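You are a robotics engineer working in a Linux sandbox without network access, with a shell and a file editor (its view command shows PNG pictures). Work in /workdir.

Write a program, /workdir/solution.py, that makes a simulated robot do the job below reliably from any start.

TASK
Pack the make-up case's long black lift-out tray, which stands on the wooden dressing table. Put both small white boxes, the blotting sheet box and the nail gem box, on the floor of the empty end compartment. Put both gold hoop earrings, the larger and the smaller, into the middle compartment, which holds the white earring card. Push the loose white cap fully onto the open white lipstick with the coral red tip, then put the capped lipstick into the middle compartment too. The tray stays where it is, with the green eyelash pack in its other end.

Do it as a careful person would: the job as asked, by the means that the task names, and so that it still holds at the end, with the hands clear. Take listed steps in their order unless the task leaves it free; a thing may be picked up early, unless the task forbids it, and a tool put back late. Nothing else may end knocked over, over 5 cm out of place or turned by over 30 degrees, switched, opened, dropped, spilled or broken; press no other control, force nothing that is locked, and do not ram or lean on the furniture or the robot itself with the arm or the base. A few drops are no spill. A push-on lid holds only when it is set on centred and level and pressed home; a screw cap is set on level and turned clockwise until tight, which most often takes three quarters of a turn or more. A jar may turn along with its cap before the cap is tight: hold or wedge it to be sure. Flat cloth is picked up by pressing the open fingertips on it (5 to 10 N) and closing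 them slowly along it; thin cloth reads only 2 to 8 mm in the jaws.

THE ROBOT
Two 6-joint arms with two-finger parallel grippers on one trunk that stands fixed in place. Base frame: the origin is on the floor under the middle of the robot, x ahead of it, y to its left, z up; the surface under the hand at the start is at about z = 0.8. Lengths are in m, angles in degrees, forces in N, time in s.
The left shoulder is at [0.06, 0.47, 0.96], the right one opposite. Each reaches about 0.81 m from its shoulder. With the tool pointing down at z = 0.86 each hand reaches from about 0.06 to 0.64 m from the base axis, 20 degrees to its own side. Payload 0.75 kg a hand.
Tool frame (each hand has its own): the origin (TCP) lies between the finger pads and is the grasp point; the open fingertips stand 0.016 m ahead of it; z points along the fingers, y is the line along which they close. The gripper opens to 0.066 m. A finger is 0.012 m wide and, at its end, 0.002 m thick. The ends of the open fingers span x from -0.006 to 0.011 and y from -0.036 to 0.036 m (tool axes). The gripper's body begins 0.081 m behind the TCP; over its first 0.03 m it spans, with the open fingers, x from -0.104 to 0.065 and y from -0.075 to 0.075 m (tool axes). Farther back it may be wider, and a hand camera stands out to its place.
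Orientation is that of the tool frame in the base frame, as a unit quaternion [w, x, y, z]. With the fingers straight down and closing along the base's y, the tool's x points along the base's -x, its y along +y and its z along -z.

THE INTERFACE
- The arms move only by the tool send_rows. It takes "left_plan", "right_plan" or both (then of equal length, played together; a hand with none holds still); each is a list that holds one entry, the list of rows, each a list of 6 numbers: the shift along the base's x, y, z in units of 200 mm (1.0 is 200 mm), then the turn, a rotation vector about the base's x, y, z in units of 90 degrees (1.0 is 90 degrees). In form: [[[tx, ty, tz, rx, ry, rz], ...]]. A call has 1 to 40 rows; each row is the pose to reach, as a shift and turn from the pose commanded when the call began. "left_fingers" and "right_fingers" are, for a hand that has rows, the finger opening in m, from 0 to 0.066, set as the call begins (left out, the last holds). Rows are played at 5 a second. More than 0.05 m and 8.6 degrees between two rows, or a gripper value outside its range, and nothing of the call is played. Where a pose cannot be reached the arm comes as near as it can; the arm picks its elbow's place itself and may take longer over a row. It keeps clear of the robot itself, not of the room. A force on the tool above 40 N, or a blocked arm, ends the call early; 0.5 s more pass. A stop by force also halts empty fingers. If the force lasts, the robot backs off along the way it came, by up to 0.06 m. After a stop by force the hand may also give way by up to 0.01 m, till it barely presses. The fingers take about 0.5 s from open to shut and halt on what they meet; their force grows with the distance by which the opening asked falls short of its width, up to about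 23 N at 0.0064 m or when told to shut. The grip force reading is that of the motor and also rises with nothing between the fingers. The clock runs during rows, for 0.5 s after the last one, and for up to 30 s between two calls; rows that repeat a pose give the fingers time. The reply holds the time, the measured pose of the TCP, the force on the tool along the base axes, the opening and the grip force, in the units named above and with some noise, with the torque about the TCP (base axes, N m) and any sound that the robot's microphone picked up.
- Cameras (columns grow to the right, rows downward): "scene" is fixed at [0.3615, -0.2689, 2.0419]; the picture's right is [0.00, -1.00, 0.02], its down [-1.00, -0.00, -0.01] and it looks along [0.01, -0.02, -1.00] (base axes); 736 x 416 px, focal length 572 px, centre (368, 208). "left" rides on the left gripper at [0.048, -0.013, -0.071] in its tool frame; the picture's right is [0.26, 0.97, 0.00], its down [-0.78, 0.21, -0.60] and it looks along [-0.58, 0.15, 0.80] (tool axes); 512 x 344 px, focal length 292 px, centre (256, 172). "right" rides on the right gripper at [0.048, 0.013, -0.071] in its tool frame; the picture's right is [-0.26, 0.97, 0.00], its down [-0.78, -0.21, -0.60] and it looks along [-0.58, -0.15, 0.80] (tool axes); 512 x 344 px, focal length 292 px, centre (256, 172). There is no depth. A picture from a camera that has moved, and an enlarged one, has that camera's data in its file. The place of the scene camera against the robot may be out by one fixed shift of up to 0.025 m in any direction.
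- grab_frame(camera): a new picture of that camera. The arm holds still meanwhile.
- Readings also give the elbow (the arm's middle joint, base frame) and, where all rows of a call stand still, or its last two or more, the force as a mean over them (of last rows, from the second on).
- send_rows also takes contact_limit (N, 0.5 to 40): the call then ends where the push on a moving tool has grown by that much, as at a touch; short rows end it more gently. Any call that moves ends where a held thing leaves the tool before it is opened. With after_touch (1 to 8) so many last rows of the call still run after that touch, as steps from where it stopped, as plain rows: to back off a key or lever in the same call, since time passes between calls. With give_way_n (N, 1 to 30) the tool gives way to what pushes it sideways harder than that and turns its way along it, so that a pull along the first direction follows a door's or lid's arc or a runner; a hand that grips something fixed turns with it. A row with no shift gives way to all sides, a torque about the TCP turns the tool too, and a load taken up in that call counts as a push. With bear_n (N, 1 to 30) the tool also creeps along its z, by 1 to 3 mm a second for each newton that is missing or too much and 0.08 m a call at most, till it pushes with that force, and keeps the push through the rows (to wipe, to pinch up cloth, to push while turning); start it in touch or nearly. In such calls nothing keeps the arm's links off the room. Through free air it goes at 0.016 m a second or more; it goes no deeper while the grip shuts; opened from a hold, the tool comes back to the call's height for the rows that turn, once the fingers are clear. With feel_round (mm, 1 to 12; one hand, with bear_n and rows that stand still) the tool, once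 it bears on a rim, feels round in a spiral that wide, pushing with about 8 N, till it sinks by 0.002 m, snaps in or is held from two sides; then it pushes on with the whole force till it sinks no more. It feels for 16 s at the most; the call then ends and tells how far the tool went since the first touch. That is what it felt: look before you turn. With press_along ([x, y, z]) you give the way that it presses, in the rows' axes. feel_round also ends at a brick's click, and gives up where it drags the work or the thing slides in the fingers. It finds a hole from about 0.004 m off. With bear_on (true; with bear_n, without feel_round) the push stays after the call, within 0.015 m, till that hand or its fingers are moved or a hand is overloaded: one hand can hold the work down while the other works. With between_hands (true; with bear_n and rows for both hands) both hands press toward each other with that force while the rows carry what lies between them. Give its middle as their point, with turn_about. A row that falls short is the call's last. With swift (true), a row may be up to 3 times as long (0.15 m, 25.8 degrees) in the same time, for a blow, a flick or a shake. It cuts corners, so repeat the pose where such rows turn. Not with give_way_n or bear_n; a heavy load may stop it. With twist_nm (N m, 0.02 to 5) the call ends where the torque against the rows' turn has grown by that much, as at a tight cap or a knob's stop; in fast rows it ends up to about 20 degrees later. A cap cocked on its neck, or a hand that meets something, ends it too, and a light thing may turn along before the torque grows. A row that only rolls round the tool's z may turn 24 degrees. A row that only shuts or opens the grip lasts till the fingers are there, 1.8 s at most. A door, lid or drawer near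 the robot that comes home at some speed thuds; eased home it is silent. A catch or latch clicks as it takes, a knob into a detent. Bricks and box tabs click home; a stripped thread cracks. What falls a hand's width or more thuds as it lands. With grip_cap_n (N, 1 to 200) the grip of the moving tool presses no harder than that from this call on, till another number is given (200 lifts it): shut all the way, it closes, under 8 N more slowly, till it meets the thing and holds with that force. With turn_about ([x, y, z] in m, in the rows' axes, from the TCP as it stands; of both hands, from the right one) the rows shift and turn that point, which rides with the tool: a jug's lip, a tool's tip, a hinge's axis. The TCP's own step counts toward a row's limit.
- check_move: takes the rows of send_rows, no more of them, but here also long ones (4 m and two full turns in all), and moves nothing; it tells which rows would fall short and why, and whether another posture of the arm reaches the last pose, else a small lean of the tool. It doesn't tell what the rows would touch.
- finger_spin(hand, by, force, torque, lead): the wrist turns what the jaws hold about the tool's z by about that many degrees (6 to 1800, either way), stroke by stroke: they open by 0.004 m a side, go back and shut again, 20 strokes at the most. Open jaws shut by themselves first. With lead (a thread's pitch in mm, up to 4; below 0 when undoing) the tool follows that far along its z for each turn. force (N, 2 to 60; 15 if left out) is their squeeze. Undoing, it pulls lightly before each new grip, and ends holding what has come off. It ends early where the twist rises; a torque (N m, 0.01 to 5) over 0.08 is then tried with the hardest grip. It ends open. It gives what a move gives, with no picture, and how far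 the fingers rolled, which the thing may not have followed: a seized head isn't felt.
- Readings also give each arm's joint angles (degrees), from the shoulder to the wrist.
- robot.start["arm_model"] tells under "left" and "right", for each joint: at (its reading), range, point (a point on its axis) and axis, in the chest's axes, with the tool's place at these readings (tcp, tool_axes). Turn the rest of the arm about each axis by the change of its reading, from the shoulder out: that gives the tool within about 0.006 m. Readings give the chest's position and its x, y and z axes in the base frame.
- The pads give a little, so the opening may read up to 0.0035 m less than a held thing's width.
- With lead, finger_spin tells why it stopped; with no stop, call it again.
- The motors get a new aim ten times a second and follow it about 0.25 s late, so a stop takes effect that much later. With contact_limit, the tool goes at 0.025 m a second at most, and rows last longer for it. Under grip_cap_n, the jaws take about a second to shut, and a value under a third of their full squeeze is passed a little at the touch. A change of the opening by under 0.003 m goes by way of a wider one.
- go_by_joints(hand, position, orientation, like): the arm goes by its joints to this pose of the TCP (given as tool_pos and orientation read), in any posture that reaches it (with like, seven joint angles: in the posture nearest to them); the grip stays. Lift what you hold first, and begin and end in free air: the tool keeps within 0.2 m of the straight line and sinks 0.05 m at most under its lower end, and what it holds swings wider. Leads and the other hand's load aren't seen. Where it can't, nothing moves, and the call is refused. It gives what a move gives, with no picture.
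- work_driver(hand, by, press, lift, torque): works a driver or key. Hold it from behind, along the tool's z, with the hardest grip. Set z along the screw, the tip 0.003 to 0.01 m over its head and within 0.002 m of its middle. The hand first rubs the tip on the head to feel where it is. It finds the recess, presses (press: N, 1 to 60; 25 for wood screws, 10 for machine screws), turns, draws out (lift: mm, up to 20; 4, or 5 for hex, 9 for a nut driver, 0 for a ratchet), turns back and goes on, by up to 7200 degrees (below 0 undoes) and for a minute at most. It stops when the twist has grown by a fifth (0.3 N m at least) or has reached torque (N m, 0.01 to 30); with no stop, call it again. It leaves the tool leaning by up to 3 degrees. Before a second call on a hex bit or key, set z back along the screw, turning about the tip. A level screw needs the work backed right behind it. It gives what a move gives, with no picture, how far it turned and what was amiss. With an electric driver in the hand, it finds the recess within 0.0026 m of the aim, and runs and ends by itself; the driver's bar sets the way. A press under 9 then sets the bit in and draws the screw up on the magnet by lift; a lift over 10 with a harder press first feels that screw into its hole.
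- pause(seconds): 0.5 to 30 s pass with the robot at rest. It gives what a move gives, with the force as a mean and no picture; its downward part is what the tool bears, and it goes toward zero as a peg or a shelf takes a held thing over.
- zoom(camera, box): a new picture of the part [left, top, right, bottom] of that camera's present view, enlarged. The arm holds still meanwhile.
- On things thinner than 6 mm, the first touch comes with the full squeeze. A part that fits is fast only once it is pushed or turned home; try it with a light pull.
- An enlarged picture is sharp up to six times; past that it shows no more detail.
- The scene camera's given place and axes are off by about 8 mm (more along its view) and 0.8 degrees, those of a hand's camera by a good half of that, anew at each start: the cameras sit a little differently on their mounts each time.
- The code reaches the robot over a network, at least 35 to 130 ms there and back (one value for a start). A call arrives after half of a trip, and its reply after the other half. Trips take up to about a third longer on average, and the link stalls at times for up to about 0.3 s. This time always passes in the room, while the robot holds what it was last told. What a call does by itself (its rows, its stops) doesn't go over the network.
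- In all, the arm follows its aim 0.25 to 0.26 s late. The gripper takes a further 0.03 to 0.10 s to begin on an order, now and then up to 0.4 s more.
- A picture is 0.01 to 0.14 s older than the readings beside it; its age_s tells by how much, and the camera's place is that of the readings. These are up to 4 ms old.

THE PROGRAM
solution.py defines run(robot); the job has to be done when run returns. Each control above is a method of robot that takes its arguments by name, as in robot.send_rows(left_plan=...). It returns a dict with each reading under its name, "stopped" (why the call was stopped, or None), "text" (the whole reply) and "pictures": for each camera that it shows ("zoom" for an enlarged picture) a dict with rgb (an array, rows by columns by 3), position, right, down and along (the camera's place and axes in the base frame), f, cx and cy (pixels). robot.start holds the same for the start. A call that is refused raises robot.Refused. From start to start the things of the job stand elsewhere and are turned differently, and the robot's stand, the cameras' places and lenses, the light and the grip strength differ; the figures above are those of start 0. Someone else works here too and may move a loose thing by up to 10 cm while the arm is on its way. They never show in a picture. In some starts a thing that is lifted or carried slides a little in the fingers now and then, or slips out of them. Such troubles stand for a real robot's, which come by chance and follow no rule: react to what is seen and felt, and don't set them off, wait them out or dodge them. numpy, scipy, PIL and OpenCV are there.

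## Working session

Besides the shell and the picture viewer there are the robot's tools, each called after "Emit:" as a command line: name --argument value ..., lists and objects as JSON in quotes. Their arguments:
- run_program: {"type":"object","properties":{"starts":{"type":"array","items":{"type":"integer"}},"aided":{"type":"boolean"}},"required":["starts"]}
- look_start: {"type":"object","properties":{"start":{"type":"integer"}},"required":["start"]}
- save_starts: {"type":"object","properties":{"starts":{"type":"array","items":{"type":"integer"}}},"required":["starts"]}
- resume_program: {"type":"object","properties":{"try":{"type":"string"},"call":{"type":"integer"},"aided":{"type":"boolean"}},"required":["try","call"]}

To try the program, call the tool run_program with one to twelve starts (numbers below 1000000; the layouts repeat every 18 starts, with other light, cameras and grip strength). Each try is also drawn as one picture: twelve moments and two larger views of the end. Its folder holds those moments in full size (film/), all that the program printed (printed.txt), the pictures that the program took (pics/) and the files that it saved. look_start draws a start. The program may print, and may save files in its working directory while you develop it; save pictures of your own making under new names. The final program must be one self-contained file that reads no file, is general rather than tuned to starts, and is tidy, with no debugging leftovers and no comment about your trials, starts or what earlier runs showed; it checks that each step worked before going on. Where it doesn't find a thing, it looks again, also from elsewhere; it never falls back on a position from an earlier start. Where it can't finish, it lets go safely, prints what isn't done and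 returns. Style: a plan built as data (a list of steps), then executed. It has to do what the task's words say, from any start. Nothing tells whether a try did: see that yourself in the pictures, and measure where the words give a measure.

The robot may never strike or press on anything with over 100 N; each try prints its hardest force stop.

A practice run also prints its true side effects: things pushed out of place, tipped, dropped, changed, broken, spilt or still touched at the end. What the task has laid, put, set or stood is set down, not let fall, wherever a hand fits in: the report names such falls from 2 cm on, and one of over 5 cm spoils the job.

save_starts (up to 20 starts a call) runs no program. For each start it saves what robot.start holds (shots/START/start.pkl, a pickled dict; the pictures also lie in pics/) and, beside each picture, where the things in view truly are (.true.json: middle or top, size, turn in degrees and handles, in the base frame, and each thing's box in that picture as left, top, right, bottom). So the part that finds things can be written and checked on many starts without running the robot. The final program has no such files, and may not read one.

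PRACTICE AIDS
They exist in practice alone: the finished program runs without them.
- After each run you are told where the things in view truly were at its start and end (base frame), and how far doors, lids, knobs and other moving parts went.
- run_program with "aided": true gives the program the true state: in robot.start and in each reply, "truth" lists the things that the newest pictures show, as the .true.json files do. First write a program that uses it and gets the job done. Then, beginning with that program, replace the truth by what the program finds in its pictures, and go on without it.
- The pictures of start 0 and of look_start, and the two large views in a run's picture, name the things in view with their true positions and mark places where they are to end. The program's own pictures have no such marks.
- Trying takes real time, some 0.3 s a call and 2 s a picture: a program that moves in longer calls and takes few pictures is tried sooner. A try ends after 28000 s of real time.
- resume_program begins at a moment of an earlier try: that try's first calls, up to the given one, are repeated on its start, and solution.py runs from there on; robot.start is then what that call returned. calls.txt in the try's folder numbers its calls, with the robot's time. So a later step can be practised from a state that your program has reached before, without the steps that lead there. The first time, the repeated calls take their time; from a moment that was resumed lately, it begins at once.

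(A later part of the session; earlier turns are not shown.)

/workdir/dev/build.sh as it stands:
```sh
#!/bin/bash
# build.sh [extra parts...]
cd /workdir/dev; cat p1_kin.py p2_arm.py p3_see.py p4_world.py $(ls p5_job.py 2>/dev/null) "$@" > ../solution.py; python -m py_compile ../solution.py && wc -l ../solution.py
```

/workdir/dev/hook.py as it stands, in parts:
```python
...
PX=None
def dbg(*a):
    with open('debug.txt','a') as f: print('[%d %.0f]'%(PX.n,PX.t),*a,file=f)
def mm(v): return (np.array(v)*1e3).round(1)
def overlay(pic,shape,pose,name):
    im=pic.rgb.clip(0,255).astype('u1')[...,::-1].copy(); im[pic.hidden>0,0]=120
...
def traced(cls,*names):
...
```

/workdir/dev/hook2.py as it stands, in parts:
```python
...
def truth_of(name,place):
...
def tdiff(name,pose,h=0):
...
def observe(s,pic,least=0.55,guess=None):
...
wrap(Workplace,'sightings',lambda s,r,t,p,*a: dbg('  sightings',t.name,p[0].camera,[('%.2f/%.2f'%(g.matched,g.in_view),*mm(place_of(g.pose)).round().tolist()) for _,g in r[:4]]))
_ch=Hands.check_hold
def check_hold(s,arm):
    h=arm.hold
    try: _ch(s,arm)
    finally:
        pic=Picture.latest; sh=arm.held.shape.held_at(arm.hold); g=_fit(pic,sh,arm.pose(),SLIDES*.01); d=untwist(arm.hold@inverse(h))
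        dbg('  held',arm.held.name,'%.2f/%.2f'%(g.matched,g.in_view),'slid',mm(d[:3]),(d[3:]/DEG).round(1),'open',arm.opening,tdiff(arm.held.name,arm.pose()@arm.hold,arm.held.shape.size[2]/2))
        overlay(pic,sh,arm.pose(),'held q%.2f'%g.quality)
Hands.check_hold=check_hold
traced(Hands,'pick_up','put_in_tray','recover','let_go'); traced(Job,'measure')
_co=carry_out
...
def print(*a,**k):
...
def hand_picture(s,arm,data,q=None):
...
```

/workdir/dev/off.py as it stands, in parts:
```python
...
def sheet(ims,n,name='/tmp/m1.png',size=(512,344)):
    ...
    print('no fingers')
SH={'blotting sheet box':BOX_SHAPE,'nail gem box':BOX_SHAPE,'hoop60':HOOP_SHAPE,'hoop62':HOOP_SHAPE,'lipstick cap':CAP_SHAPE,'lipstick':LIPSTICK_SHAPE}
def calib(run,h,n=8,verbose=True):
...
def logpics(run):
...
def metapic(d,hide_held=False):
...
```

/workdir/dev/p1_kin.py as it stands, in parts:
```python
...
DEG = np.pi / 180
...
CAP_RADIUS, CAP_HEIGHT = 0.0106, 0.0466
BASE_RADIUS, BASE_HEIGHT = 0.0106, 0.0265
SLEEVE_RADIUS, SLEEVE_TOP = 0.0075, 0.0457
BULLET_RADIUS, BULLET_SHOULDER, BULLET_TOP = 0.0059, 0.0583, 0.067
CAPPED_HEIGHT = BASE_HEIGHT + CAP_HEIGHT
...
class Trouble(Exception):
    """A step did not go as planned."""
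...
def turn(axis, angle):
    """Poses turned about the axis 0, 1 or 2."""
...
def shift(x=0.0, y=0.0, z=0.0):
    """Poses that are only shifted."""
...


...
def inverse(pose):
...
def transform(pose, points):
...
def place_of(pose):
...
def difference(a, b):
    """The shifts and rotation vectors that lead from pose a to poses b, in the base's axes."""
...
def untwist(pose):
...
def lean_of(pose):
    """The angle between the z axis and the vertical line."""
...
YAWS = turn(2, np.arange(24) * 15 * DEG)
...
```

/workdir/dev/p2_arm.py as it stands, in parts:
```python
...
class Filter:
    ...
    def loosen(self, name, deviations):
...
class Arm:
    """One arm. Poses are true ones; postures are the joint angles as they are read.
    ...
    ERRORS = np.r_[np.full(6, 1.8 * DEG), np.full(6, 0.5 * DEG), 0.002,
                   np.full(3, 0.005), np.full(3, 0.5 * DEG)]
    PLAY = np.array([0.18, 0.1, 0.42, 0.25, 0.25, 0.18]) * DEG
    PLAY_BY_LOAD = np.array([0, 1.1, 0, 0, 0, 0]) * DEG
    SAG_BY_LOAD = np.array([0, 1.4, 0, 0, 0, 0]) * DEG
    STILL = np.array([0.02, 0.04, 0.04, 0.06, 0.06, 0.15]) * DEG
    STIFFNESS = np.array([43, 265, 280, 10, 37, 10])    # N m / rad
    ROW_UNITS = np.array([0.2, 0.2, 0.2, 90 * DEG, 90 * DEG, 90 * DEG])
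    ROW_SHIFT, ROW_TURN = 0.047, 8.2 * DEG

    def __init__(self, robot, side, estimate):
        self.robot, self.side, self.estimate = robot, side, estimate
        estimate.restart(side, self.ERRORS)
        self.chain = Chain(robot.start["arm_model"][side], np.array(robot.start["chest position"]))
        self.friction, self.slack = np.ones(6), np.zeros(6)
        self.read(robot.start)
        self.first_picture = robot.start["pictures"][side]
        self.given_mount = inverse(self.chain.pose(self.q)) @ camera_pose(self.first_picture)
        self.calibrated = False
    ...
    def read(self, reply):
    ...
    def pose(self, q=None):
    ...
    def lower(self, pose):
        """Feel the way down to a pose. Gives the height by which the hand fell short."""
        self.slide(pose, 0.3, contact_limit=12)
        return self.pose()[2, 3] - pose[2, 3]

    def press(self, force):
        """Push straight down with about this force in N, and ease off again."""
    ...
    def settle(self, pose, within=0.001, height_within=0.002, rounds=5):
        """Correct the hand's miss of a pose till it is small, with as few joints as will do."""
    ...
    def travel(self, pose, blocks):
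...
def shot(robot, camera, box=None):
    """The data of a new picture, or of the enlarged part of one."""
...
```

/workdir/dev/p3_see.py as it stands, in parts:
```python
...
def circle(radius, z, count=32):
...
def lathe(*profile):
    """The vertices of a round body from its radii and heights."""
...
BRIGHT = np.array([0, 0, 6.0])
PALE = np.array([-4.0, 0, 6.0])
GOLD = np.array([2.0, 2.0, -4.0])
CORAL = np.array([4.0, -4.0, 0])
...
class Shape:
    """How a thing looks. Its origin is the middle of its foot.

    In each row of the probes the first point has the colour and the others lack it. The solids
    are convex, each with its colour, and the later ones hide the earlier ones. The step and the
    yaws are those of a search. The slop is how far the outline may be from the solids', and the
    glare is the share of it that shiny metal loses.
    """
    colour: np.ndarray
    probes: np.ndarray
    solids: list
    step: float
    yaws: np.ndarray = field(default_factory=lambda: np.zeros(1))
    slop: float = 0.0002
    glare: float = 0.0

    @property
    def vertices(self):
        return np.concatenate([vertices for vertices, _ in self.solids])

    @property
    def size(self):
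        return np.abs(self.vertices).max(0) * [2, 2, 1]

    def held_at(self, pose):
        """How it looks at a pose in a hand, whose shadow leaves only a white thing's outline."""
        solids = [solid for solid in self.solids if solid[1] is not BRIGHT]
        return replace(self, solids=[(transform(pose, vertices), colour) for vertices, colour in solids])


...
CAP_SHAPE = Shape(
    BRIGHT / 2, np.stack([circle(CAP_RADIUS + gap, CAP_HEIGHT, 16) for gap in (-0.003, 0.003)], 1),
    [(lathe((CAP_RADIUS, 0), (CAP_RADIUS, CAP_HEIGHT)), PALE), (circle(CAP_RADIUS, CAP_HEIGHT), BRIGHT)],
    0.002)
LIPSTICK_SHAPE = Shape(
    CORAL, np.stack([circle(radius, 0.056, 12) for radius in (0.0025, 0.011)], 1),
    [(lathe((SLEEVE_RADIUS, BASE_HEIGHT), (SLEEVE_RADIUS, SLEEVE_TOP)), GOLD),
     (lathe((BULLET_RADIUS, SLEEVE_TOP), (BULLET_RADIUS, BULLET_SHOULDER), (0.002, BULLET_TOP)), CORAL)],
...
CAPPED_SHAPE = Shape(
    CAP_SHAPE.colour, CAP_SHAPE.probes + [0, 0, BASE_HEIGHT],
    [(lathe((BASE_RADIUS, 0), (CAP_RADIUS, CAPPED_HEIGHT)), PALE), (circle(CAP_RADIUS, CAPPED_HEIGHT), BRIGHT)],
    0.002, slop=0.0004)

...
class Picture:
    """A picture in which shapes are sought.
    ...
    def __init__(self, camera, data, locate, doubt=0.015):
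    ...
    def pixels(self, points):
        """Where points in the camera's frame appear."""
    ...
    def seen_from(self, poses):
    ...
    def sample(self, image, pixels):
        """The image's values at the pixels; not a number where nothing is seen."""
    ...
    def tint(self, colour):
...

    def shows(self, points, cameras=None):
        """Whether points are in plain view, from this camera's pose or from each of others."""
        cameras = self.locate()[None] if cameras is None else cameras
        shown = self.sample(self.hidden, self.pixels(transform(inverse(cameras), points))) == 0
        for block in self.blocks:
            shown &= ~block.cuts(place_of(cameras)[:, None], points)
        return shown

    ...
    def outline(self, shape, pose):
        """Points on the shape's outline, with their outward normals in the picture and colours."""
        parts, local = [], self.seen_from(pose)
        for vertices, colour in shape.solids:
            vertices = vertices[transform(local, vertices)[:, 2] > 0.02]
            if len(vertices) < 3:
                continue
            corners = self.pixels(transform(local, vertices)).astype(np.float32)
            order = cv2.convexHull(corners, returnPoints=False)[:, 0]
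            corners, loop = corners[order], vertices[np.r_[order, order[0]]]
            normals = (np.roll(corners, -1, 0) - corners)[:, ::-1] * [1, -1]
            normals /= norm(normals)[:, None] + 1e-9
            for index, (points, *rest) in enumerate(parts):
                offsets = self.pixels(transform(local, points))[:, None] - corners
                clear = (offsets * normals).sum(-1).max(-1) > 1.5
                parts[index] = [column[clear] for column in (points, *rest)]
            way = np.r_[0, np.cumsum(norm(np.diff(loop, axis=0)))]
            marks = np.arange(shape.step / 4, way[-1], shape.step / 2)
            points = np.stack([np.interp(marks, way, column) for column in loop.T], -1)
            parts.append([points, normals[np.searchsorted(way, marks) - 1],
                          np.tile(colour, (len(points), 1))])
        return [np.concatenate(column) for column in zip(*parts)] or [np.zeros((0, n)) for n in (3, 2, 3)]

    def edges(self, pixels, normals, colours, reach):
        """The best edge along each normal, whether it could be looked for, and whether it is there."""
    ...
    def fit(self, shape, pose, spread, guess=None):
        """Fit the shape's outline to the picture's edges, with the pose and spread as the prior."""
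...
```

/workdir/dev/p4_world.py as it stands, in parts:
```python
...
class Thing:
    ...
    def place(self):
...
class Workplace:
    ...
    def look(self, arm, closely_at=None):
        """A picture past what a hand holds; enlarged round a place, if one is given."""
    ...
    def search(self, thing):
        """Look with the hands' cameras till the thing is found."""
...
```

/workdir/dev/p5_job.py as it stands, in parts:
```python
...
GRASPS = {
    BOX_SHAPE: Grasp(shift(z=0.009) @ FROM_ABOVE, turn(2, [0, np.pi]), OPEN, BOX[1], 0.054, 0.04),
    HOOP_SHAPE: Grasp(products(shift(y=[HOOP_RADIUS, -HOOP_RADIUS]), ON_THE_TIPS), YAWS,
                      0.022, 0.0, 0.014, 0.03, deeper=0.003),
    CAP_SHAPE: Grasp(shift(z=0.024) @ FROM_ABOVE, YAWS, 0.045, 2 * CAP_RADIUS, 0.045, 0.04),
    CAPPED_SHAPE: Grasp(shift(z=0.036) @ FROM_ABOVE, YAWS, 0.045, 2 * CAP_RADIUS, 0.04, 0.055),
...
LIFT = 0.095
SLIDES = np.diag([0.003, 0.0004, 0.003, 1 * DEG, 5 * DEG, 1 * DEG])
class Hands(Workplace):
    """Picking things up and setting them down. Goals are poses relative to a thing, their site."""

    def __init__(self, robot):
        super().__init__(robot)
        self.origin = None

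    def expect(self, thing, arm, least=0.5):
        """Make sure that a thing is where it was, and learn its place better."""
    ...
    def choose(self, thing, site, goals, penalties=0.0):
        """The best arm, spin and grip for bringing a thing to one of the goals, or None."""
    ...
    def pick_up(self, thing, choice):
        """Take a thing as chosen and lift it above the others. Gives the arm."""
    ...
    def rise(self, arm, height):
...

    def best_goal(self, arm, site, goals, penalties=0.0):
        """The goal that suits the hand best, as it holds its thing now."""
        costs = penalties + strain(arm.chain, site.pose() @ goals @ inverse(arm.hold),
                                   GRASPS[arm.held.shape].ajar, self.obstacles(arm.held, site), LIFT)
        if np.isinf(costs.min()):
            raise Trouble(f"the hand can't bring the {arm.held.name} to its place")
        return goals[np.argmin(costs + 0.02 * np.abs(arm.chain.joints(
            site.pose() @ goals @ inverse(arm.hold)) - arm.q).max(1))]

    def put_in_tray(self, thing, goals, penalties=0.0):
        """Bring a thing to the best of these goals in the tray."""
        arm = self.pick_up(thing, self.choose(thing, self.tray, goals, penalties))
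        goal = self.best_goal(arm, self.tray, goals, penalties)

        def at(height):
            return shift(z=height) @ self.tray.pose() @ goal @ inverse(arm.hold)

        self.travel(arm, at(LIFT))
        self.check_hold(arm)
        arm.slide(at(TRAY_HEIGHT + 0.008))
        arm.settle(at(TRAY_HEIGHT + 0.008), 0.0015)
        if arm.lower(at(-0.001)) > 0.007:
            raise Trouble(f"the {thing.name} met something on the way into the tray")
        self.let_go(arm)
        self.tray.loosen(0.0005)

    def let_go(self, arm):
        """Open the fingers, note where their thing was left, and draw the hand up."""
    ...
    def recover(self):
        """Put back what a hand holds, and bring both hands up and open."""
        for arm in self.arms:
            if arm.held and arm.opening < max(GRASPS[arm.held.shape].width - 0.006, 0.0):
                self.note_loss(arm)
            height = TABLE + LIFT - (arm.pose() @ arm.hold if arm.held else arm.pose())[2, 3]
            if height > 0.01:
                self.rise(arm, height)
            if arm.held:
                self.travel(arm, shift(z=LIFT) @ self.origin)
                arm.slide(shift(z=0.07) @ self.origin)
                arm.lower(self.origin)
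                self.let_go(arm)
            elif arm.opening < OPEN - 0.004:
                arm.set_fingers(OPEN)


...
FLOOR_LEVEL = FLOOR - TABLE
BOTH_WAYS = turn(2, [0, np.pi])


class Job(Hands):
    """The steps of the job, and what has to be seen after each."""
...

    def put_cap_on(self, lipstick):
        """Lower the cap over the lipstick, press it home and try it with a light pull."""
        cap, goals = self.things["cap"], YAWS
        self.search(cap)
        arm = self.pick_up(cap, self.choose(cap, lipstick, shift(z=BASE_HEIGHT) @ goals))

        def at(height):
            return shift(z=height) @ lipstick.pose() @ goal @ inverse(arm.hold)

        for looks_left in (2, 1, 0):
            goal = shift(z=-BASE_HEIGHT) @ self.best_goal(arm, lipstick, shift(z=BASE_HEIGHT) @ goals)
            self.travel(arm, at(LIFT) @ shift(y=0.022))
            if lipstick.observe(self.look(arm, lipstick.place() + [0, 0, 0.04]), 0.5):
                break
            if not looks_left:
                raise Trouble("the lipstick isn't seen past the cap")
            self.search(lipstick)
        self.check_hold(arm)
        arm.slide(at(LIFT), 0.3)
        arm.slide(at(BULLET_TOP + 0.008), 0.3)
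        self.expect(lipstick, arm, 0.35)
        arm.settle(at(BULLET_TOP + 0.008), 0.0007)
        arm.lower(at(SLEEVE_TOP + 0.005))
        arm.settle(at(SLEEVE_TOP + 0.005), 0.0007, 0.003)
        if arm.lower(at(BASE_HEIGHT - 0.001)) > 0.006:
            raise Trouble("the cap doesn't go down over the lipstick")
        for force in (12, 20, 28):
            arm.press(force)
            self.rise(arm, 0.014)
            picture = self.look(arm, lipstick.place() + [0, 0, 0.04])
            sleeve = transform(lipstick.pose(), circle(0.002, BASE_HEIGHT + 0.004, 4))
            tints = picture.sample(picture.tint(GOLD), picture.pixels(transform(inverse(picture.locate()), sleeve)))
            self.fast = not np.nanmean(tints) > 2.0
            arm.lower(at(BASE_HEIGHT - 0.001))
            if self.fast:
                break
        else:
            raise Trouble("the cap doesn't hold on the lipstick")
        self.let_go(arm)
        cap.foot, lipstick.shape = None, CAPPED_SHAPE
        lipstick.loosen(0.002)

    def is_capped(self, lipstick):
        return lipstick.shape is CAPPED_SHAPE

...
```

View /tmp/s.png

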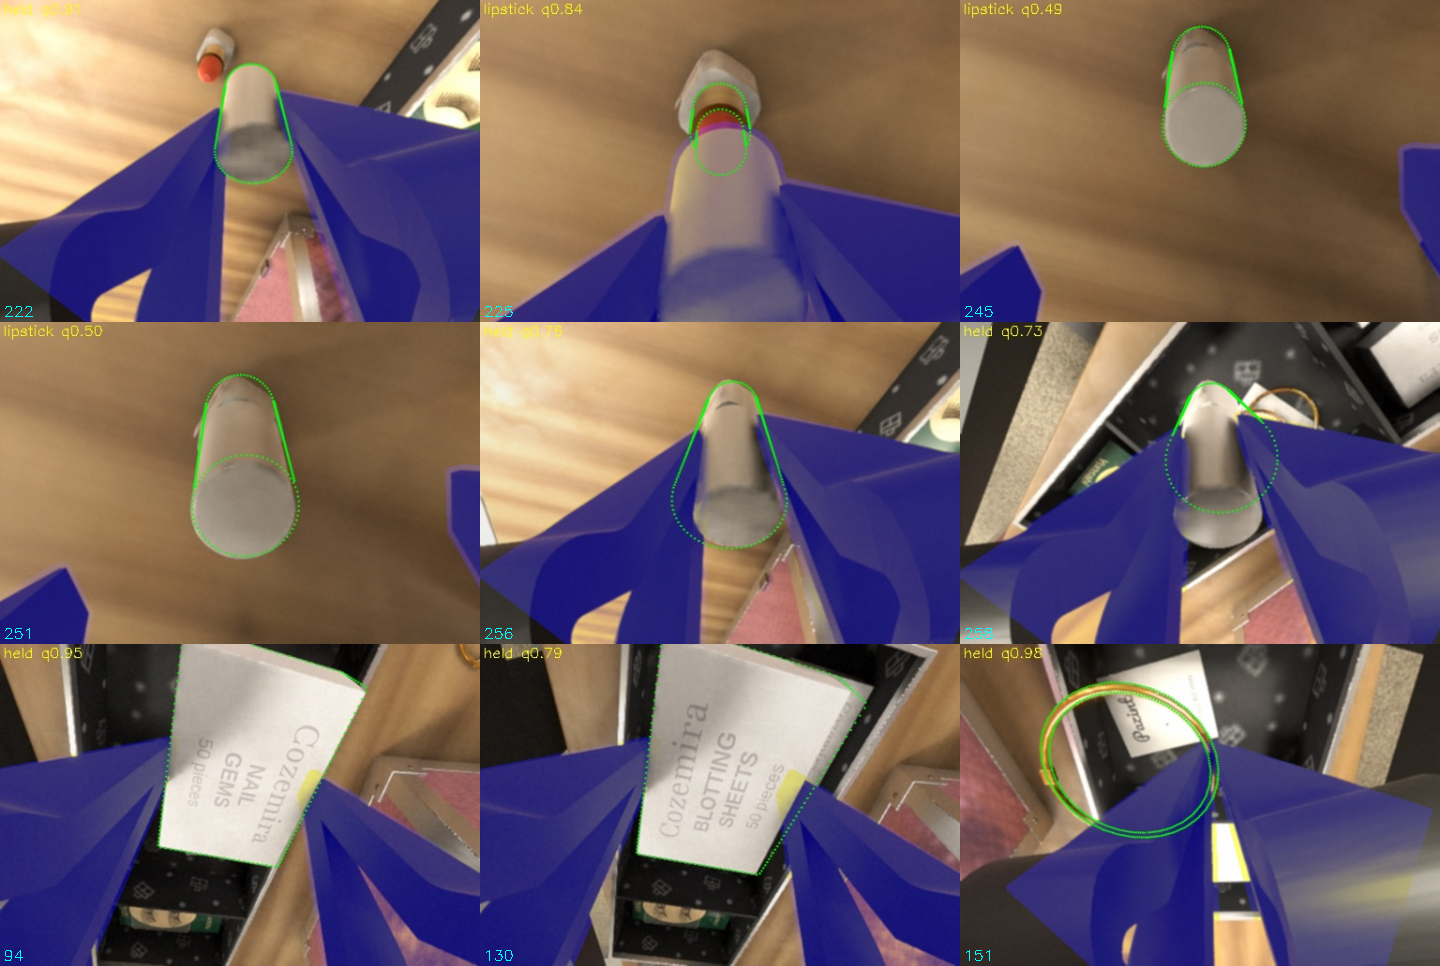

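```bash
cd /workdir/dev; cat > t_cp.py <<'EOF'
from off import *
P=logpics('013_start1')
ims=[]
for n in (212,214,241,245,251,256):
    d=P[n]; m=d['meta']; pic=metapic(d)
    if n<220: sh=CAP_SHAPE; pose=m['things']['cap']
    elif n<256: sh=CAPPED_SHAPE; pose=m['things']['lipstick']
    else: sh=CAPPED_SHAPE; pose=m['hand']@m['hold']
    pts,nor,col=pic.outline(sh,pose); px=pic.pixels(transform(pic.seen_from(pose),pts))
    e,iv,f=pic.edges(px,nor,col,3)
    c=px.mean(0); r=int(np.abs(px-c).max()*1.25); x0,y0=int(c[0]-r),int(c[1]-r)
    im=np.pad(d['rgb'][...,::-1],((200,200),(200,200),(0,0)))[y0+200:y0+200+2*r,x0+200:x0+200+2*r]; k=460/(2*r)
    im=cv2.resize(im,(460,460),interpolation=cv2.INTER_CUBIC)
    for p,a,b in zip(px,iv,f):
        cv2.circle(im,(int((p[0]-x0+.5)*k),int((p[1]-y0+.5)*k)),1,(0,255,0) if b else (0,0,255) if a else (255,0,0),-1)
    cv2.putText(im,str(n),(3,14),0,.5,(0,255,255),1); ims.append(im)
sheet(ims,3,'/tmp/s.png',(460,460))
EOF
python t_cp.py && echo ok
```

```text
ok
```

View /tmp/s.png

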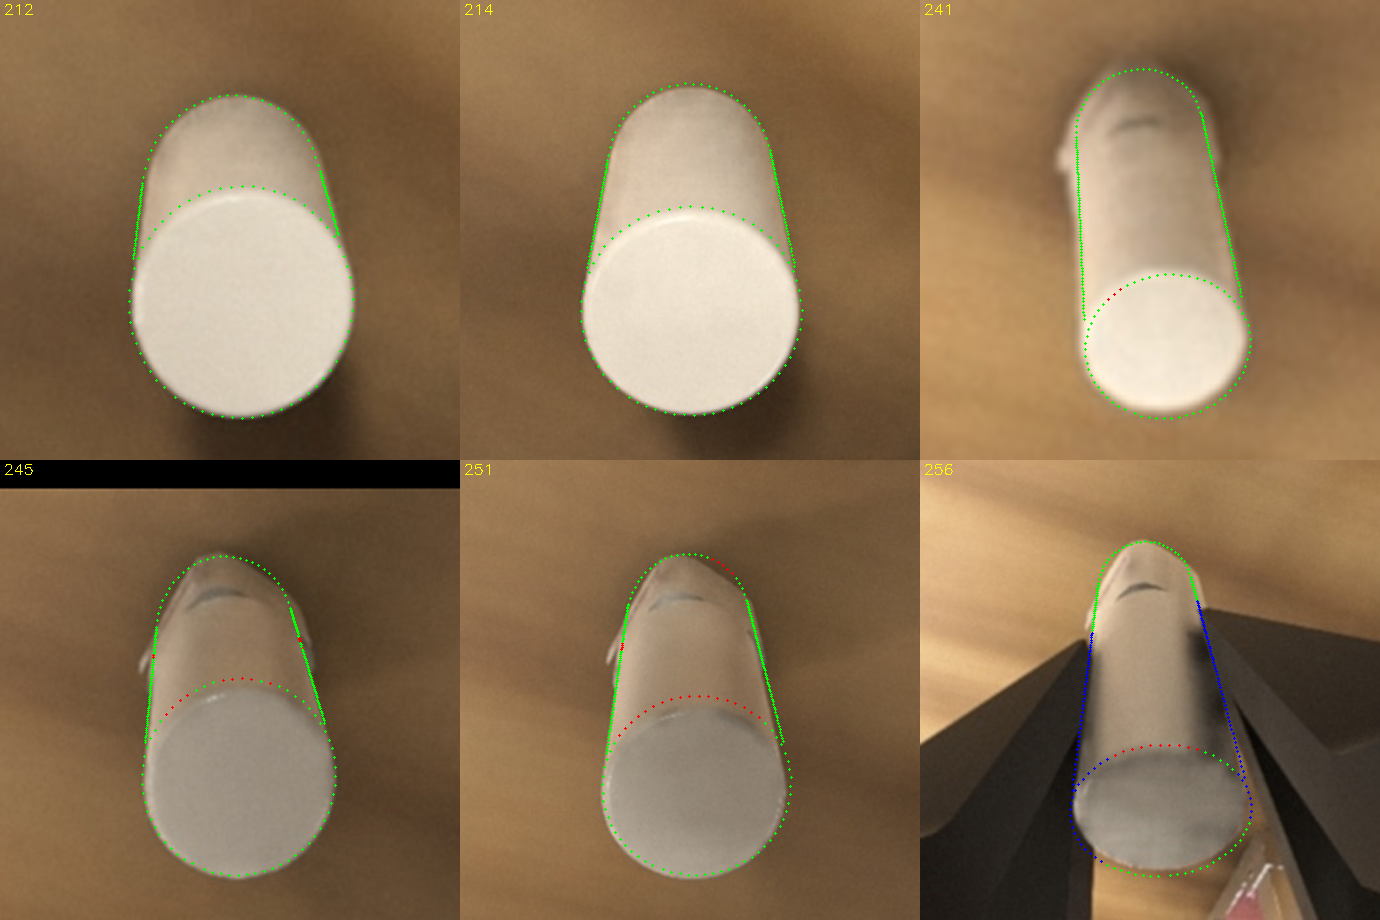

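```bash
cd /workdir/dev; cat > t_cp2.py <<'EOF'
from off import *
P=logpics('013_start1')
for n in (214,241,251,256,258):
    for t in P[n]['truth']:
        if 'lipstick' in t['name']: print(n,{k:v for k,v in t.items() if k!='box'})
for t in P[137]['truth']:
    if 'box' in t['name']: print(t)
EOF
python t_cp2.py
```

```text
214 {'name': 'lipstick', 'centre': [0.33, -0.276, 0.833], 'size': [0.02, 0.02, 0.067], 'yaw': -17.0, 'tilt': 0, 'foot_top_z': [0.8, 0.867]}
214 {'name': 'lipstick cap', 'centre': [0.27, -0.2, 0.823], 'size': [0.021, 0.021, 0.047], 'yaw': -90.0, 'tilt': 0, 'foot_top_z': [0.8, 0.847]}
241 {'name': 'lipstick', 'centre': [0.329, -0.276, 0.833], 'size': [0.02, 0.02, 0.067], 'yaw': -17.0, 'tilt': 0, 'foot_top_z': [0.8, 0.867]}
241 {'name': 'lipstick cap', 'centre': [0.329, -0.276, 0.85], 'size': [0.021, 0.021, 0.047], 'yaw': -103.0, 'tilt': 0, 'foot_top_z': [0.826, 0.873]}
251 {'name': 'lipstick', 'centre': [0.329, -0.276, 0.833], 'size': [0.02, 0.02, 0.067], 'yaw': -17.0, 'tilt': 0, 'foot_top_z': [0.8, 0.867]}
251 {'name': 'lipstick cap', 'centre': [0.329, -0.276, 0.85], 'size': [0.021, 0.021, 0.047], 'yaw': -103.0, 'tilt': 0, 'foot_top_z': [0.826, 0.873]}
256 {'name': 'lipstick', 'centre': [0.329, -0.278, 0.929], 'size': [0.02, 0.02, 0.067], 'yaw': -17.0, 'tilt': 0, 'foot_top_z': [0.895, 0.962]}
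256 {'name': 'lipstick cap', 'centre': [0.329, -0.278, 0.945], 'size': [0.021, 0.021, 0.047], 'yaw': -103.0, 'tilt': 0, 'foot_top_z': [0.922, 0.969]}
258 {'name': 'lipstick', 'centre': [0.302, 0.029, 0.919], 'size': [0.02, 0.02, 0.067], 'yaw': -86.0, 'tilt': 7, 'foot_top_z': [0.884, 0.954]}
258 {'name': 'lipstick cap', 'centre': [0.304, 0.028, 0.935], 'size': [0.021, 0.021, 0.047], 'yaw': -171.0, 'tilt': 7, 'foot_top_z': [0.91, 0.961]}
{'name': 'blotting sheet box', 'centre': [0.331, 0.147, 0.814], 'size': [0.074, 0.05, 0.022], 'yaw': 82.0, 'tilt': 0, 'foot_top_z': [0.803, 0.825]}
{'name': 'nail gem box', 'centre': [0.393, 0.135, 0.814], 'size': [0.074, 0.05, 0.022], 'yaw': -99.0, 'tilt': 0, 'foot_top_z': [0.803, 0.825]}
```

```bash
cd /workdir/dev; python - <<'EOF'
import re
def sub(f,a,b,n=1):
    s=open(f).read(); assert s.count(a)>=1,(f,a); open(f,'w').write(s.replace(a,b) if n==0 else s.replace(a,b,n))
sub('p2_arm.py','''        """Feel the way down to a pose. Gives the height by which the hand fell short."""
        self.slide(pose, 0.3, contact_limit=12)
        return self.pose()[2, 3] - pose[2, 3]
''','''        """Go down in short stages till there or held up. Gives the height that is left."""
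        left = self.pose()[2, 3] - pose[2, 3]
        for height in np.linspace(left, 0, 2 + int(abs(left) / self.STAGE))[1:]:
            stopped = self.slide(shift(z=height) @ pose, 0.3)
            left = self.pose()[2, 3] - pose[2, 3]
            if stopped or left - height > self.STAGE / 2:
                break
        return left
''')
sub('p2_arm.py','''    ROW_SHIFT, ROW_TURN = 0.047, 8.2 * DEG
''','''    ROW_SHIFT, ROW_TURN = 0.047, 8.2 * DEG
    STAGE = 0.012
''')
sub('p3_see.py','''    are convex, each with its colour, and the later ones hide the earlier ones. The step and the
    yaws are those of a search. The slop is how far the outline may be from the solids', and the
    glare is the share of it that shiny metal loses.''','''    are convex, and the later ones hide the earlier ones; those with a colour are looked for. The
    step and the yaws are those of a search. The slop is how far the outline may be from the
    solids', and the glare is the share of it that can't be made out.''')
sub('p3_see.py','''LIPSTICK_SHAPE = Shape(
    CORAL, np.stack([circle(radius, 0.056, 12) for radius in (0.0025, 0.011)], 1),
    [(lathe((SLEEVE_RADIUS''','''BASE = lathe((BASE_RADIUS, 0), (BASE_RADIUS, BASE_HEIGHT))
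LIPSTICK_SHAPE = Shape(
    CORAL, np.stack([circle(radius, 0.056, 12) for radius in (0.0025, 0.011)], 1),
    [(BASE, None), (lathe((SLEEVE_RADIUS''')
sub('p3_see.py','''    [(lathe((BASE_RADIUS, 0), (CAP_RADIUS, CAPPED_HEIGHT)), PALE), (circle(CAP_RADIUS, CAPPED_HEIGHT), BRIGHT)],
    0.002, slop=0.0004)''','''    [(BASE, None)] + [(vertices + [0, 0, BASE_HEIGHT], colour) for vertices, colour in CAP_SHAPE.solids],
    0.002, glare=0.15)''')
sub('p3_see.py','''            if len(vertices) < 3:
''','''            if colour is None or len(vertices) < 3:
''')
s=open('p5_job.py').read()
a=s.index('    def check_hold('); b=s.index('    def best_goal(')
s=s[:a]+'''    def holds(self, arm):
        """Whether a hand still has its thing. One too thin to be felt is looked for."""
        width = GRASPS[arm.held.shape].width
        if arm.opening > max(width - 0.006, 0.0015):
            return True
        return width < 0.006 and self.see_held(arm).quality > 0.6

    def see_held(self, arm):
        """The likeliest pose of the hand, were its thing still where it was in the fingers."""
        picture = self.hand_picture(arm, shot(self.robot, arm.side))
        shape = arm.held.shape.held_at(arm.hold)
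        best = picture.fit(shape, arm.pose(), SLIDES)
        if best.quality < 0.8:
            for guess in 1.5 * picture.random.standard_normal((40, 6)):
                sighting = picture.fit(shape, arm.pose(), SLIDES, guess)
                if sighting.quality > max(best.quality, 0.8):
                    best = sighting
        return best

    def check_hold(self, arm):
        """Make sure that the hand still has its thing."""
        if not self.holds(arm):
            raise Trouble(f"the {arm.held.name} isn't in the hand")

    def note_slide(self, arm):
        """Learn how a thing has slid in the fingers."""
        self.check_hold(arm)
        sighting = self.see_held(arm)
        if sighting.quality < 0.7:
            raise Trouble(f"the {arm.held.name} isn't in the hand as it was")
        arm.hold = inverse(arm.pose()) @ sighting.pose @ arm.hold

'''+s[b:]
s=s.replace('''        if arm.lower(at(-0.001)) > 0.007:
''','''        if arm.lower(at(-0.001)) > 0.016:
''')
s=s.replace('''            if arm.held and arm.opening < max(GRASPS[arm.held.shape].width - 0.006, 0.0):
''','''            if arm.held and not self.holds(arm):
''')
a=s.index('    def put_cap_on('); b=s.index('    def is_capped(')
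s=s[:a]+'''    def put_cap_on(self, lipstick):
        """Lower the cap over the lipstick, press it home and try it with a light pull."""
        cap, seats = self.things["cap"], shift(z=BASE_HEIGHT) @ YAWS
        self.search(cap)
        arm = self.pick_up(cap, self.choose(cap, lipstick, seats))

        def at(height):
            return shift(z=height - BASE_HEIGHT) @ lipstick.pose() @ seat @ inverse(arm.hold)

        for looks_left in (2, 1, 0):
            seat = self.best_goal(arm, lipstick, seats)
            self.travel(arm, at(LIFT) @ shift(y=0.022))
            if lipstick.observe(self.look(arm, lipstick.place() + [0, 0, 0.04]), 0.5):
                break
            if not looks_left:
                raise Trouble("the lipstick isn't seen past the cap")
            self.search(lipstick)
        self.note_slide(arm)
        arm.slide(at(LIFT), 0.3)
        arm.slide(at(BULLET_TOP + 0.008), 0.3)
        self.note_slide(arm)
        self.expect(lipstick, arm, 0.35)
        arm.settle(at(BULLET_TOP + 0.008), 0.0007)
        for force in PRESSES:
            if arm.lower(at(BASE_HEIGHT - 0.001)) > 0.007:
                raise Trouble("the cap doesn't go down over the lipstick")
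            arm.press(force)
            self.rise(arm, 0.017)
            if not self.sleeve_shows(arm, lipstick):
                break
        else:
            raise Trouble("the cap doesn't hold on the lipstick")
        arm.lower(at(BASE_HEIGHT - 0.001))
        self.let_go(arm)
        cap.foot, lipstick.shape = None, CAPPED_SHAPE
        lipstick.loosen(0.002)

    def sleeve_shows(self, arm, lipstick):
        """Whether the lipstick's golden sleeve is seen under the cap that the hand has raised."""
        picture = self.look(arm, lipstick.place() + [0, 0, BASE_HEIGHT])
        picture.hidden[:] = 0
        sleeve = transform(lipstick.pose(), lathe(*((0.003, z) for z in np.linspace(0.01, 0.04, 11))))
        tints = picture.tint_at(GOLD, sleeve)
        return self.decide(picture, tints, sleeve)

'''+s[b:]
s=s.replace('''    def __init__(self, robot):
        super().__init__(robot)
        self.fast = False

''','')
s=s.replace('BOTH_WAYS = turn(2, [0, np.pi])\n','BOTH_WAYS = turn(2, [0, np.pi])\nPRESSES = (12, 20, 28)    # N\n')
open('p5_job.py','w').write(s)
sub('p3_see.py','''    def shows(self, points''','''    def tint_at(self, colour, points):
        return self.sample(self.tint(colour), self.pixels(transform(inverse(self.locate()), points)))

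    def shows(self, points''')
# debug hook
s=open('hook2.py').read()
a=s.index('_ch=Hands.check_hold'); b=s.index("traced(Hands,'pick_up'")
s=s[:a]+'''def report_held(s,arm,r,tag):
    pic=Picture.latest; sh=arm.held.shape.held_at(arm.hold); h=inverse(arm.pose())@r.pose@arm.hold; d=untwist(h@inverse(arm.hold)); t=truth_of(arm.held.name,place_of(arm.pose()))
    dbg('  '+tag,arm.held.name,'%.2f/%.2f'%(r.matched,r.in_view),'slid',mm(d[:3]),(d[3:]/DEG).round(1),'open',arm.opening,'| nominal',tdiff(arm.held.name,arm.pose()@arm.hold,arm.held.shape.size[2]/2),'tilt',t and t['tilt'],'vs %.0f'%(lean_of(arm.pose()@arm.hold)/DEG))
    overlay(pic,sh,r.pose,'held q%.2f'%r.quality)
_sh=Hands.see_held
def see_held(s,arm):
    r=_sh(s,arm); report_held(s,arm,r,'held'); return r
Hands.see_held=see_held
_ch=Hands.check_hold
def check_hold(s,arm):
    if arm.held.name!='cap': s.see_held(arm)
    _ch(s,arm)
Hands.check_hold=check_hold
PRESSES=(0,12,20,28)
def decide(s,pic,tints,pts):
    t=PX.T['lipstick']; fast=t['foot_top_z'][0]>0.806
    dbg('  sleeve',np.nanmean(tints.reshape(11,-1),1).round(1),'fast',fast)
    im=pic.rgb.clip(0,255).astype('u1')[...,::-1].copy()
    for u in pic.pixels(transform(inverse(pic.locate()),pts.reshape(11,-1,3).mean(1))): cv2.circle(im,(int(u[0]),int(u[1])),1,(0,255,0),-1)
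    cv2.imwrite('ov_%04d_sleeve.jpg'%PX.n,im)
    return not fast
Job.decide=decide
_slide=Arm.slide
def slide(s,pose,pace=.5,**k):
    r=_slide(s,pose,pace,**k); PX.log[-1][1]['miss']=difference(pose,s.pose()); return r
Arm.slide=slide
'''+s[b:]
open('hook2.py','w').write(s)
EOF
./build.sh hook.py hook2.py
```

```text
1720 ../solution.py
```

Emit:
run_program --starts '[2,4,6,8]' --aided true

```text
start 2: the program crashed; ended at 229 s after 151 calls; force stops 0; side effects: none; picture: runs/014_start2/film.png
truly, at the start (base frame, m): blotting sheet box middle [0.294, 0.343, 0.811], turned 87.0 degrees; lift-out tray card compartment top [0.34, 0.146, 0.803], turned -105.0 degrees; nail gem box middle [0.449, 0.287, 0.811], turned -118.0 degrees; hoop earring middle [0.536, -0.309, 0.802], turned 24.0 degrees; hoop earring middle [0.48, 0.169, 0.802], turned -111.0 degrees; lipstick middle [0.457, -0.236, 0.833], turned -107.0 degrees; lipstick cap middle [0.27, -0.2, 0.823], turned -90.0 degrees; false eyelash pack middle [0.28, -0.084, 0.812], turned -103.0 degrees; lift-out tray middle [0.31, 0.031, 0.826], turned -105.0 degrees; earring card middle [0.337, 0.024, 0.803], turned -91.0 degrees; make-up case left latch middle [0.532, -0.034, 1.267], turned to -0.0 degrees (shut 0.0, open 120.0); make-up case plain lid middle [0.672, -0.129, 1.139], turned to -0.0 degrees (shut 0.0, open 92.0); bronzer compact lid middle [0.54, 0.3, 0.813], turned to -0.0 degrees (shut 0.0, open 120.0); bronzer compact middle [0.54, 0.3, 0.804], turned -90.0 degrees; make-up case handle lid middle [0.672, 0.068, 1.14], turned to -0.0 degrees (shut 0.0, open 92.0); make-up case middle [0.672, -0.032, 0.965], turned 0.0 degrees
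truly, at the end (base frame, m): blotting sheet box middle [0.294, 0.343, 0.811], turned 87.0 degrees; lift-out tray card compartment top [0.34, 0.146, 0.803], turned -105.0 degrees; nail gem box middle [0.449, 0.287, 0.811], turned -118.0 degrees; hoop earring middle [0.536, -0.309, 0.802], turned 24.0 degrees; lift-out tray jewellery compartment top [0.31, 0.031, 0.803], turned -105.0 degrees; hoop earring middle [0.48, 0.169, 0.802], turned -111.0 degrees; lipstick middle [0.457, -0.236, 0.833], turned -107.0 degrees; silver foil pouch middle [0.716, -0.591, 0.869]; make-up bag middle [0.74, -0.73, 0.861]; lift-out tray middle [0.31, 0.031, 0.826], turned -105.0 degrees; foundation jar middle [0.58, -0.941, 0.828], turned -75.0 degrees; cologne bottle cap middle [0.687, -0.928, 0.902], turned -70.0 degrees; earring card middle [0.337, 0.024, 0.803], turned -91.0 degrees; cologne bottle middle [0.687, -0.928, 0.853], turned -70.0 degrees; false eyelash pack middle [0.28, -0.084, 0.812], turned -103.0 degrees; hair cream tube middle [0.663, -0.993, 0.967], turned -72.0 degrees
truly, parts that move: make-up case left latch turns from 0 (shut) to 120 (open) degrees: -0 at the start, -0 to -0 on the way, -0 at the end; make-up case plain lid turns from 0 (shut) to 92 (open) degrees: -0 at the start, -0 to -0 on the way, -0 at the end; bronzer compact lid turns from 0 (shut) to 120 (open) degrees: -0 at the start, -0 to -0 on the way, -0 at the end; make-up case handle lid turns from 0 (shut) to 92 (open) degrees: -0 at the start, -0 to -0 on the way, -0 at the end; brush holder flap turns from 0 (shut) to 145 (open) degrees: 140.4 at the start, 140.4 to 140.4 on the way, 140.4 at the end
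Traceback (most recent call last):
  File "solution.py", line 1647, in run
    try: main(robot)
         ~~~~^^^^^^^
  File "solution.py", line 1586, in run
    job.search(thing)
    ~~~~~~~~~~^^^^^^^
  File "solution.py", line 1639, in w
    try: return _f(s,*a,**k)
                ~~^^^^^^^^^^
  File "solution.py", line 1178, in search
    raise Trouble(f"the {thing.name} can't be found")
<run_path>.Trouble: the second hoop can't be found

start 4: the program ran to its end; ended at 277 s after 166 calls; force stops 0; side effects: none; picture: runs/014_start4/film.png
truly, at the start (base frame, m): blotting sheet box middle [0.255, 0.349, 0.811], turned 119.0 degrees; lift-out tray card compartment top [0.345, 0.058, 0.803], turned -82.0 degrees; nail gem box middle [0.341, 0.223, 0.811], turned 12.0 degrees; hoop earring middle [0.466, -0.424, 0.802], turned 179.0 degrees; lift-out tray jewellery compartment top [0.362, -0.06, 0.803], turned -82.0 degrees; hoop earring middle [0.579, 0.069, 0.802], turned -163.0 degrees; lipstick middle [0.231, -0.251, 0.833], turned 147.0 degrees; false eyelash pack middle [0.379, -0.178, 0.812], turned -80.0 degrees; lift-out tray middle [0.362, -0.06, 0.826], turned -82.0 degrees; lipstick cap middle [0.27, -0.3, 0.823], turned -90.0 degrees; earring card middle [0.39, -0.056, 0.803], turned -68.0 degrees; bronzer compact lid middle [0.54, 0.2, 0.813], turned to -0.0 degrees (shut 0.0, open 120.0); bronzer compact middle [0.54, 0.2, 0.804], turned -90.0 degrees; rinsing bowl middle [0.54, 0.34, 0.828], turned -90.0 degrees; make-up case plain lid middle [0.672, -0.229, 1.139], turned to -0.0 degrees (shut 0.0, open 92.0); brow gel cap middle [0.63, 0.191, 0.808], turned 90.0 degrees
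truly, at the end (base frame, m): blotting sheet box middle [0.353, -0.057, 0.815], turned -81.0 degrees; lift-out tray card compartment top [0.345, 0.058, 0.803], turned -82.0 degrees; nail gem box middle [0.385, 0.062, 0.814], turned -81.0 degrees; hoop earring middle [0.466, -0.424, 0.802], turned 179.0 degrees; lift-out tray jewellery compartment top [0.362, -0.06, 0.803], turned -82.0 degrees; hoop earring middle [0.579, 0.069, 0.802], turned -163.0 degrees; lipstick middle [0.231, -0.251, 0.833], turned 147.0 degrees; lipstick cap middle [0.27, -0.3, 0.823], turned -90.0 degrees; false eyelash pack middle [0.379, -0.178, 0.812], turned -80.0 degrees; lift-out tray middle [0.362, -0.06, 0.826], turned -82.0 degrees; earring card middle [0.39, -0.056, 0.803], turned -68.0 degrees
truly, parts that move: bronzer compact lid turns from 0 (shut) to 120 (open) degrees: -0 at the start, -0 to -0 on the way, -0 at the end; make-up case plain lid turns from 0 (shut) to 92 (open) degrees: -0 at the start, -0 to -0 on the way, -0 at the end; make-up case handle lid turns from 0 (shut) to 92 (open) degrees: -0 at the start, -0 to -0 on the way, -0 at the end; straightener arm turns from 0 (shut) to 7 (open) degrees: -0 at the start, -0 to -0 on the way, -0 at the end; nail lamp 60 second button slides from 0 (shut) to 2 (open) mm: -0 at the start, -0 to -0 on the way, -0 at the end; straightener switch slides from 0 (shut) to 10 (open) mm: 0 at the start, 0 to 0 on the way, 0 at the end; nail lamp 30 second button slides from 0 (shut) to 2 (open) mm: -0 at the start, -0 to -0 on the way, -0 at the end; nail lamp tray slides from 0 (shut) to 115 (open) mm: 0 at the start, 0 to 0 on the way, 0 at the end
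While trying to put the second box into the end compartment: no hand can take the second box to its place.
While trying to put the second box into the end compartment: no hand can take the second box to its place.
While trying to put the second box into the end compartment: no hand can take the second box to its place.
Not done: put the second box into the end compartment; put the first hoop into the middle compartment; put the second hoop into the middle compartment; push the cap onto the lipstick; put the capped lipstick into the middle compartment

start 6: the program crashed; ended at 755 s after 576 calls; force stops 0; side effects: none; picture: runs/014_start6/film.png
truly, at the start (base frame, m): blotting sheet box middle [0.32, 0.193, 0.811], turned -85.0 degrees; lift-out tray card compartment top [0.297, -0.166, 0.803], turned 76.0 degrees; nail gem box middle [0.389, 0.304, 0.811], turned 1.0 degrees; hoop earring middle [0.572, -0.403, 0.802], turned -89.0 degrees; lift-out tray jewellery compartment top [0.326, -0.05, 0.803], turned 76.0 degrees; hoop earring middle [0.525, 0.088, 0.802], turned 171.0 degrees; lipstick middle [0.408, -0.293, 0.833], turned 37.0 degrees; lipstick cap middle [0.27, -0.3, 0.823], turned -90.0 degrees; false eyelash pack middle [0.355, 0.065, 0.812], turned 78.0 degrees; lift-out tray middle [0.326, -0.05, 0.826], turned 76.0 degrees; earring card middle [0.299, -0.043, 0.803], turned 90.0 degrees; make-up case left latch middle [0.532, -0.134, 1.267], turned to -0.0 degrees (shut 0.0, open 120.0); make-up case plain lid middle [0.672, -0.229, 1.139], turned to -0.0 degrees (shut 0.0, open 92.0); bronzer compact lid middle [0.54, 0.2, 0.813], turned to -0.0 degrees (shut 0.0, open 120.0); bronzer compact middle [0.54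, 0.2, 0.804], turned -90.0 degrees; make-up case handle lid middle [0.672, -0.032, 1.14], turned to -0.0 degrees (shut 0.0, open 92.0)
truly, at the end (base frame, m): blotting sheet box middle [0.32, 0.193, 0.811], turned -85.0 degrees; lift-out tray card compartment top [0.297, -0.166, 0.803], turned 76.0 degrees; nail gem box middle [0.389, 0.304, 0.811], turned 1.0 degrees; hoop earring middle [0.572, -0.403, 0.802], turned -89.0 degrees; lift-out tray jewellery compartment top [0.326, -0.05, 0.803], turned 76.0 degrees; hoop earring middle [0.525, 0.088, 0.802], turned 171.0 degrees; lipstick middle [0.408, -0.293, 0.833], turned 37.0 degrees; lift-out tray middle [0.326, -0.05, 0.826], turned 76.0 degrees; earring card middle [0.299, -0.043, 0.803], turned 90.0 degrees; false eyelash pack middle [0.355, 0.065, 0.812], turned 78.0 degrees; lipstick cap middle [0.27, -0.3, 0.823], turned -90.0 degrees; bronzer compact lid middle [0.54, 0.2, 0.813], turned to -0.0 degrees (shut 0.0, open 120.0); bronzer compact middle [0.54, 0.2, 0.804], turned -90.0 degrees; make-up case middle [0.672, -0.132, 0.965], turned 0.0 degrees; brow gel cap middle [0.63, 0.191, 0.808], turned 90.0 degrees; make-up case handle lid middle [0.672, -0.032, 1.14], turned to -0.0 degrees (shut 0.0, open 92.0)
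truly, parts that move: make-up case left latch turns from 0 (shut) to 120 (open) degrees: -0 at the start, -0 to -0 on the way, -0 at the end; make-up case plain lid turns from 0 (shut) to 92 (open) degrees: -0 at the start, -0 to -0 on the way, -0 at the end; bronzer compact lid turns from 0 (shut) to 120 (open) degrees: -0 at the start, -0 to -0 on the way, -0 at the end; make-up case handle lid turns from 0 (shut) to 92 (open) degrees: -0 at the start, -0 to -0 on the way, -0 at the end; make-up case handle turns from 0 (shut) to 88 (open) degrees: 0 at the start, 0 to 0 on the way, 0 at the end
Traceback (most recent call last):
  File "solution.py", line 1647, in run
    try: main(robot)
         ~~~~^^^^^^^
  File "solution.py", line 1586, in run
    job.search(thing)
    ~~~~~~~~~~^^^^^^^
  File "solution.py", line 1639, in w
    try: return _f(s,*a,**k)
                ~~^^^^^^^^^^
  File "solution.py", line 1178, in search
    raise Trouble(f"the {thing.name} can't be found")
<run_path>.Trouble: the first box can't be found

start 8: the program ran to its end; ended at 476 s after 342 calls; force stops 0; side effects: none; picture: runs/014_start8/film.png
truly, at the start (base frame, m): blotting sheet box middle [0.335, 0.186, 0.811], turned 16.0 degrees; lift-out tray card compartment top [0.4, 0.019, 0.803], turned -90.0 degrees; nail gem box middle [0.486, 0.197, 0.811], turned -88.0 degrees; hoop earring middle [0.4, -0.454, 0.802], turned -104.0 degrees; lift-out tray jewellery compartment top [0.4, -0.1, 0.803], turned -90.0 degrees; hoop earring middle [0.579, 0.058, 0.802], turned -17.0 degrees; lipstick middle [0.467, -0.469, 0.833], turned -149.0 degrees; lipstick cap middle [0.32, -0.35, 0.823], turned -90.0 degrees; lift-out tray middle [0.4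, -0.1, 0.826], turned -90.0 degrees; earring card middle [0.428, -0.1, 0.803], turned -76.0 degrees; false eyelash pack middle [0.4, -0.219, 0.812], turned -88.0 degrees; eyeshadow palette lid middle [0.656, -0.242, 1.052], turned to -0.0 degrees (shut 0.0, open 120.0); make-up case left latch middle [0.582, -0.184, 1.267], turned to -0.0 degrees (shut 0.0, open 120.0); make-up case plain lid middle [0.722, -0.279, 1.139], turned to -0.0 degrees (shut 0.0, open 92.0); make-up case upper plain-side tray middle [0.722, -0.243, 1.045], slid to 0.0 (shut 0.0, open 0.115); bronzer compact lid middle [0.59, 0.15, 0.813], turned to -0.0 degrees (shut 0.0, open 120.0)
truly, at the end (base frame, m): blotting sheet box middle [0.38, 0.019, 0.814], turned -90.0 degrees; lift-out tray card compartment top [0.4, 0.019, 0.803], turned -90.0 degrees; nail gem box middle [0.443, 0.017, 0.814], turned -91.0 degrees; hoop earring middle [0.424, -0.115, 0.808], turned -60.0 degrees; lift-out tray jewellery compartment top [0.4, -0.1, 0.803], turned -90.0 degrees; hoop earring middle [0.398, -0.106, 0.805], turned -45.0 degrees; lipstick middle [0.364, -0.078, 0.836], turned -135.0 degrees; lipstick cap middle [0.364, -0.078, 0.853], turned -106.0 degrees; false eyelash pack middle [0.4, -0.219, 0.812], turned -88.0 degrees; lift-out tray middle [0.4, -0.1, 0.826], turned -90.0 degrees; earring card middle [0.428, -0.1, 0.803], turned -76.0 degrees
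truly, parts that move: eyeshadow palette lid turns from 0 (shut) to 120 (open) degrees: -0 at the start, -0 to -0 on the way, -0 at the end; make-up case left latch turns from 0 (shut) to 120 (open) degrees: -0 at the start, -0 to -0 on the way, -0 at the end; make-up case plain lid turns from 0 (shut) to 92 (open) degrees: -0 at the start, -0 to -0 on the way, -0 at the end; make-up case upper plain-side tray slides from 0 (shut) to 115 (open) mm: 0 at the start, 0 to 0 on the way, 0 at the end; bronzer compact lid turns from 0 (shut) to 120 (open) degrees: -0 at the start, -0 to -0 on the way, -0 at the end; make-up case handle lid turns from 0 (shut) to 92 (open) degrees: -0 at the start, -0 to -0 on the way, -0 at the end
While trying to put the second box into the end compartment: the hand can't bring the second box to its place.
While trying to put the first hoop into the middle compartment: the first hoop isn't seen where it was.
While trying to push the cap onto the lipstick: the lipstick isn't seen where it was.
The tray is packed.
```

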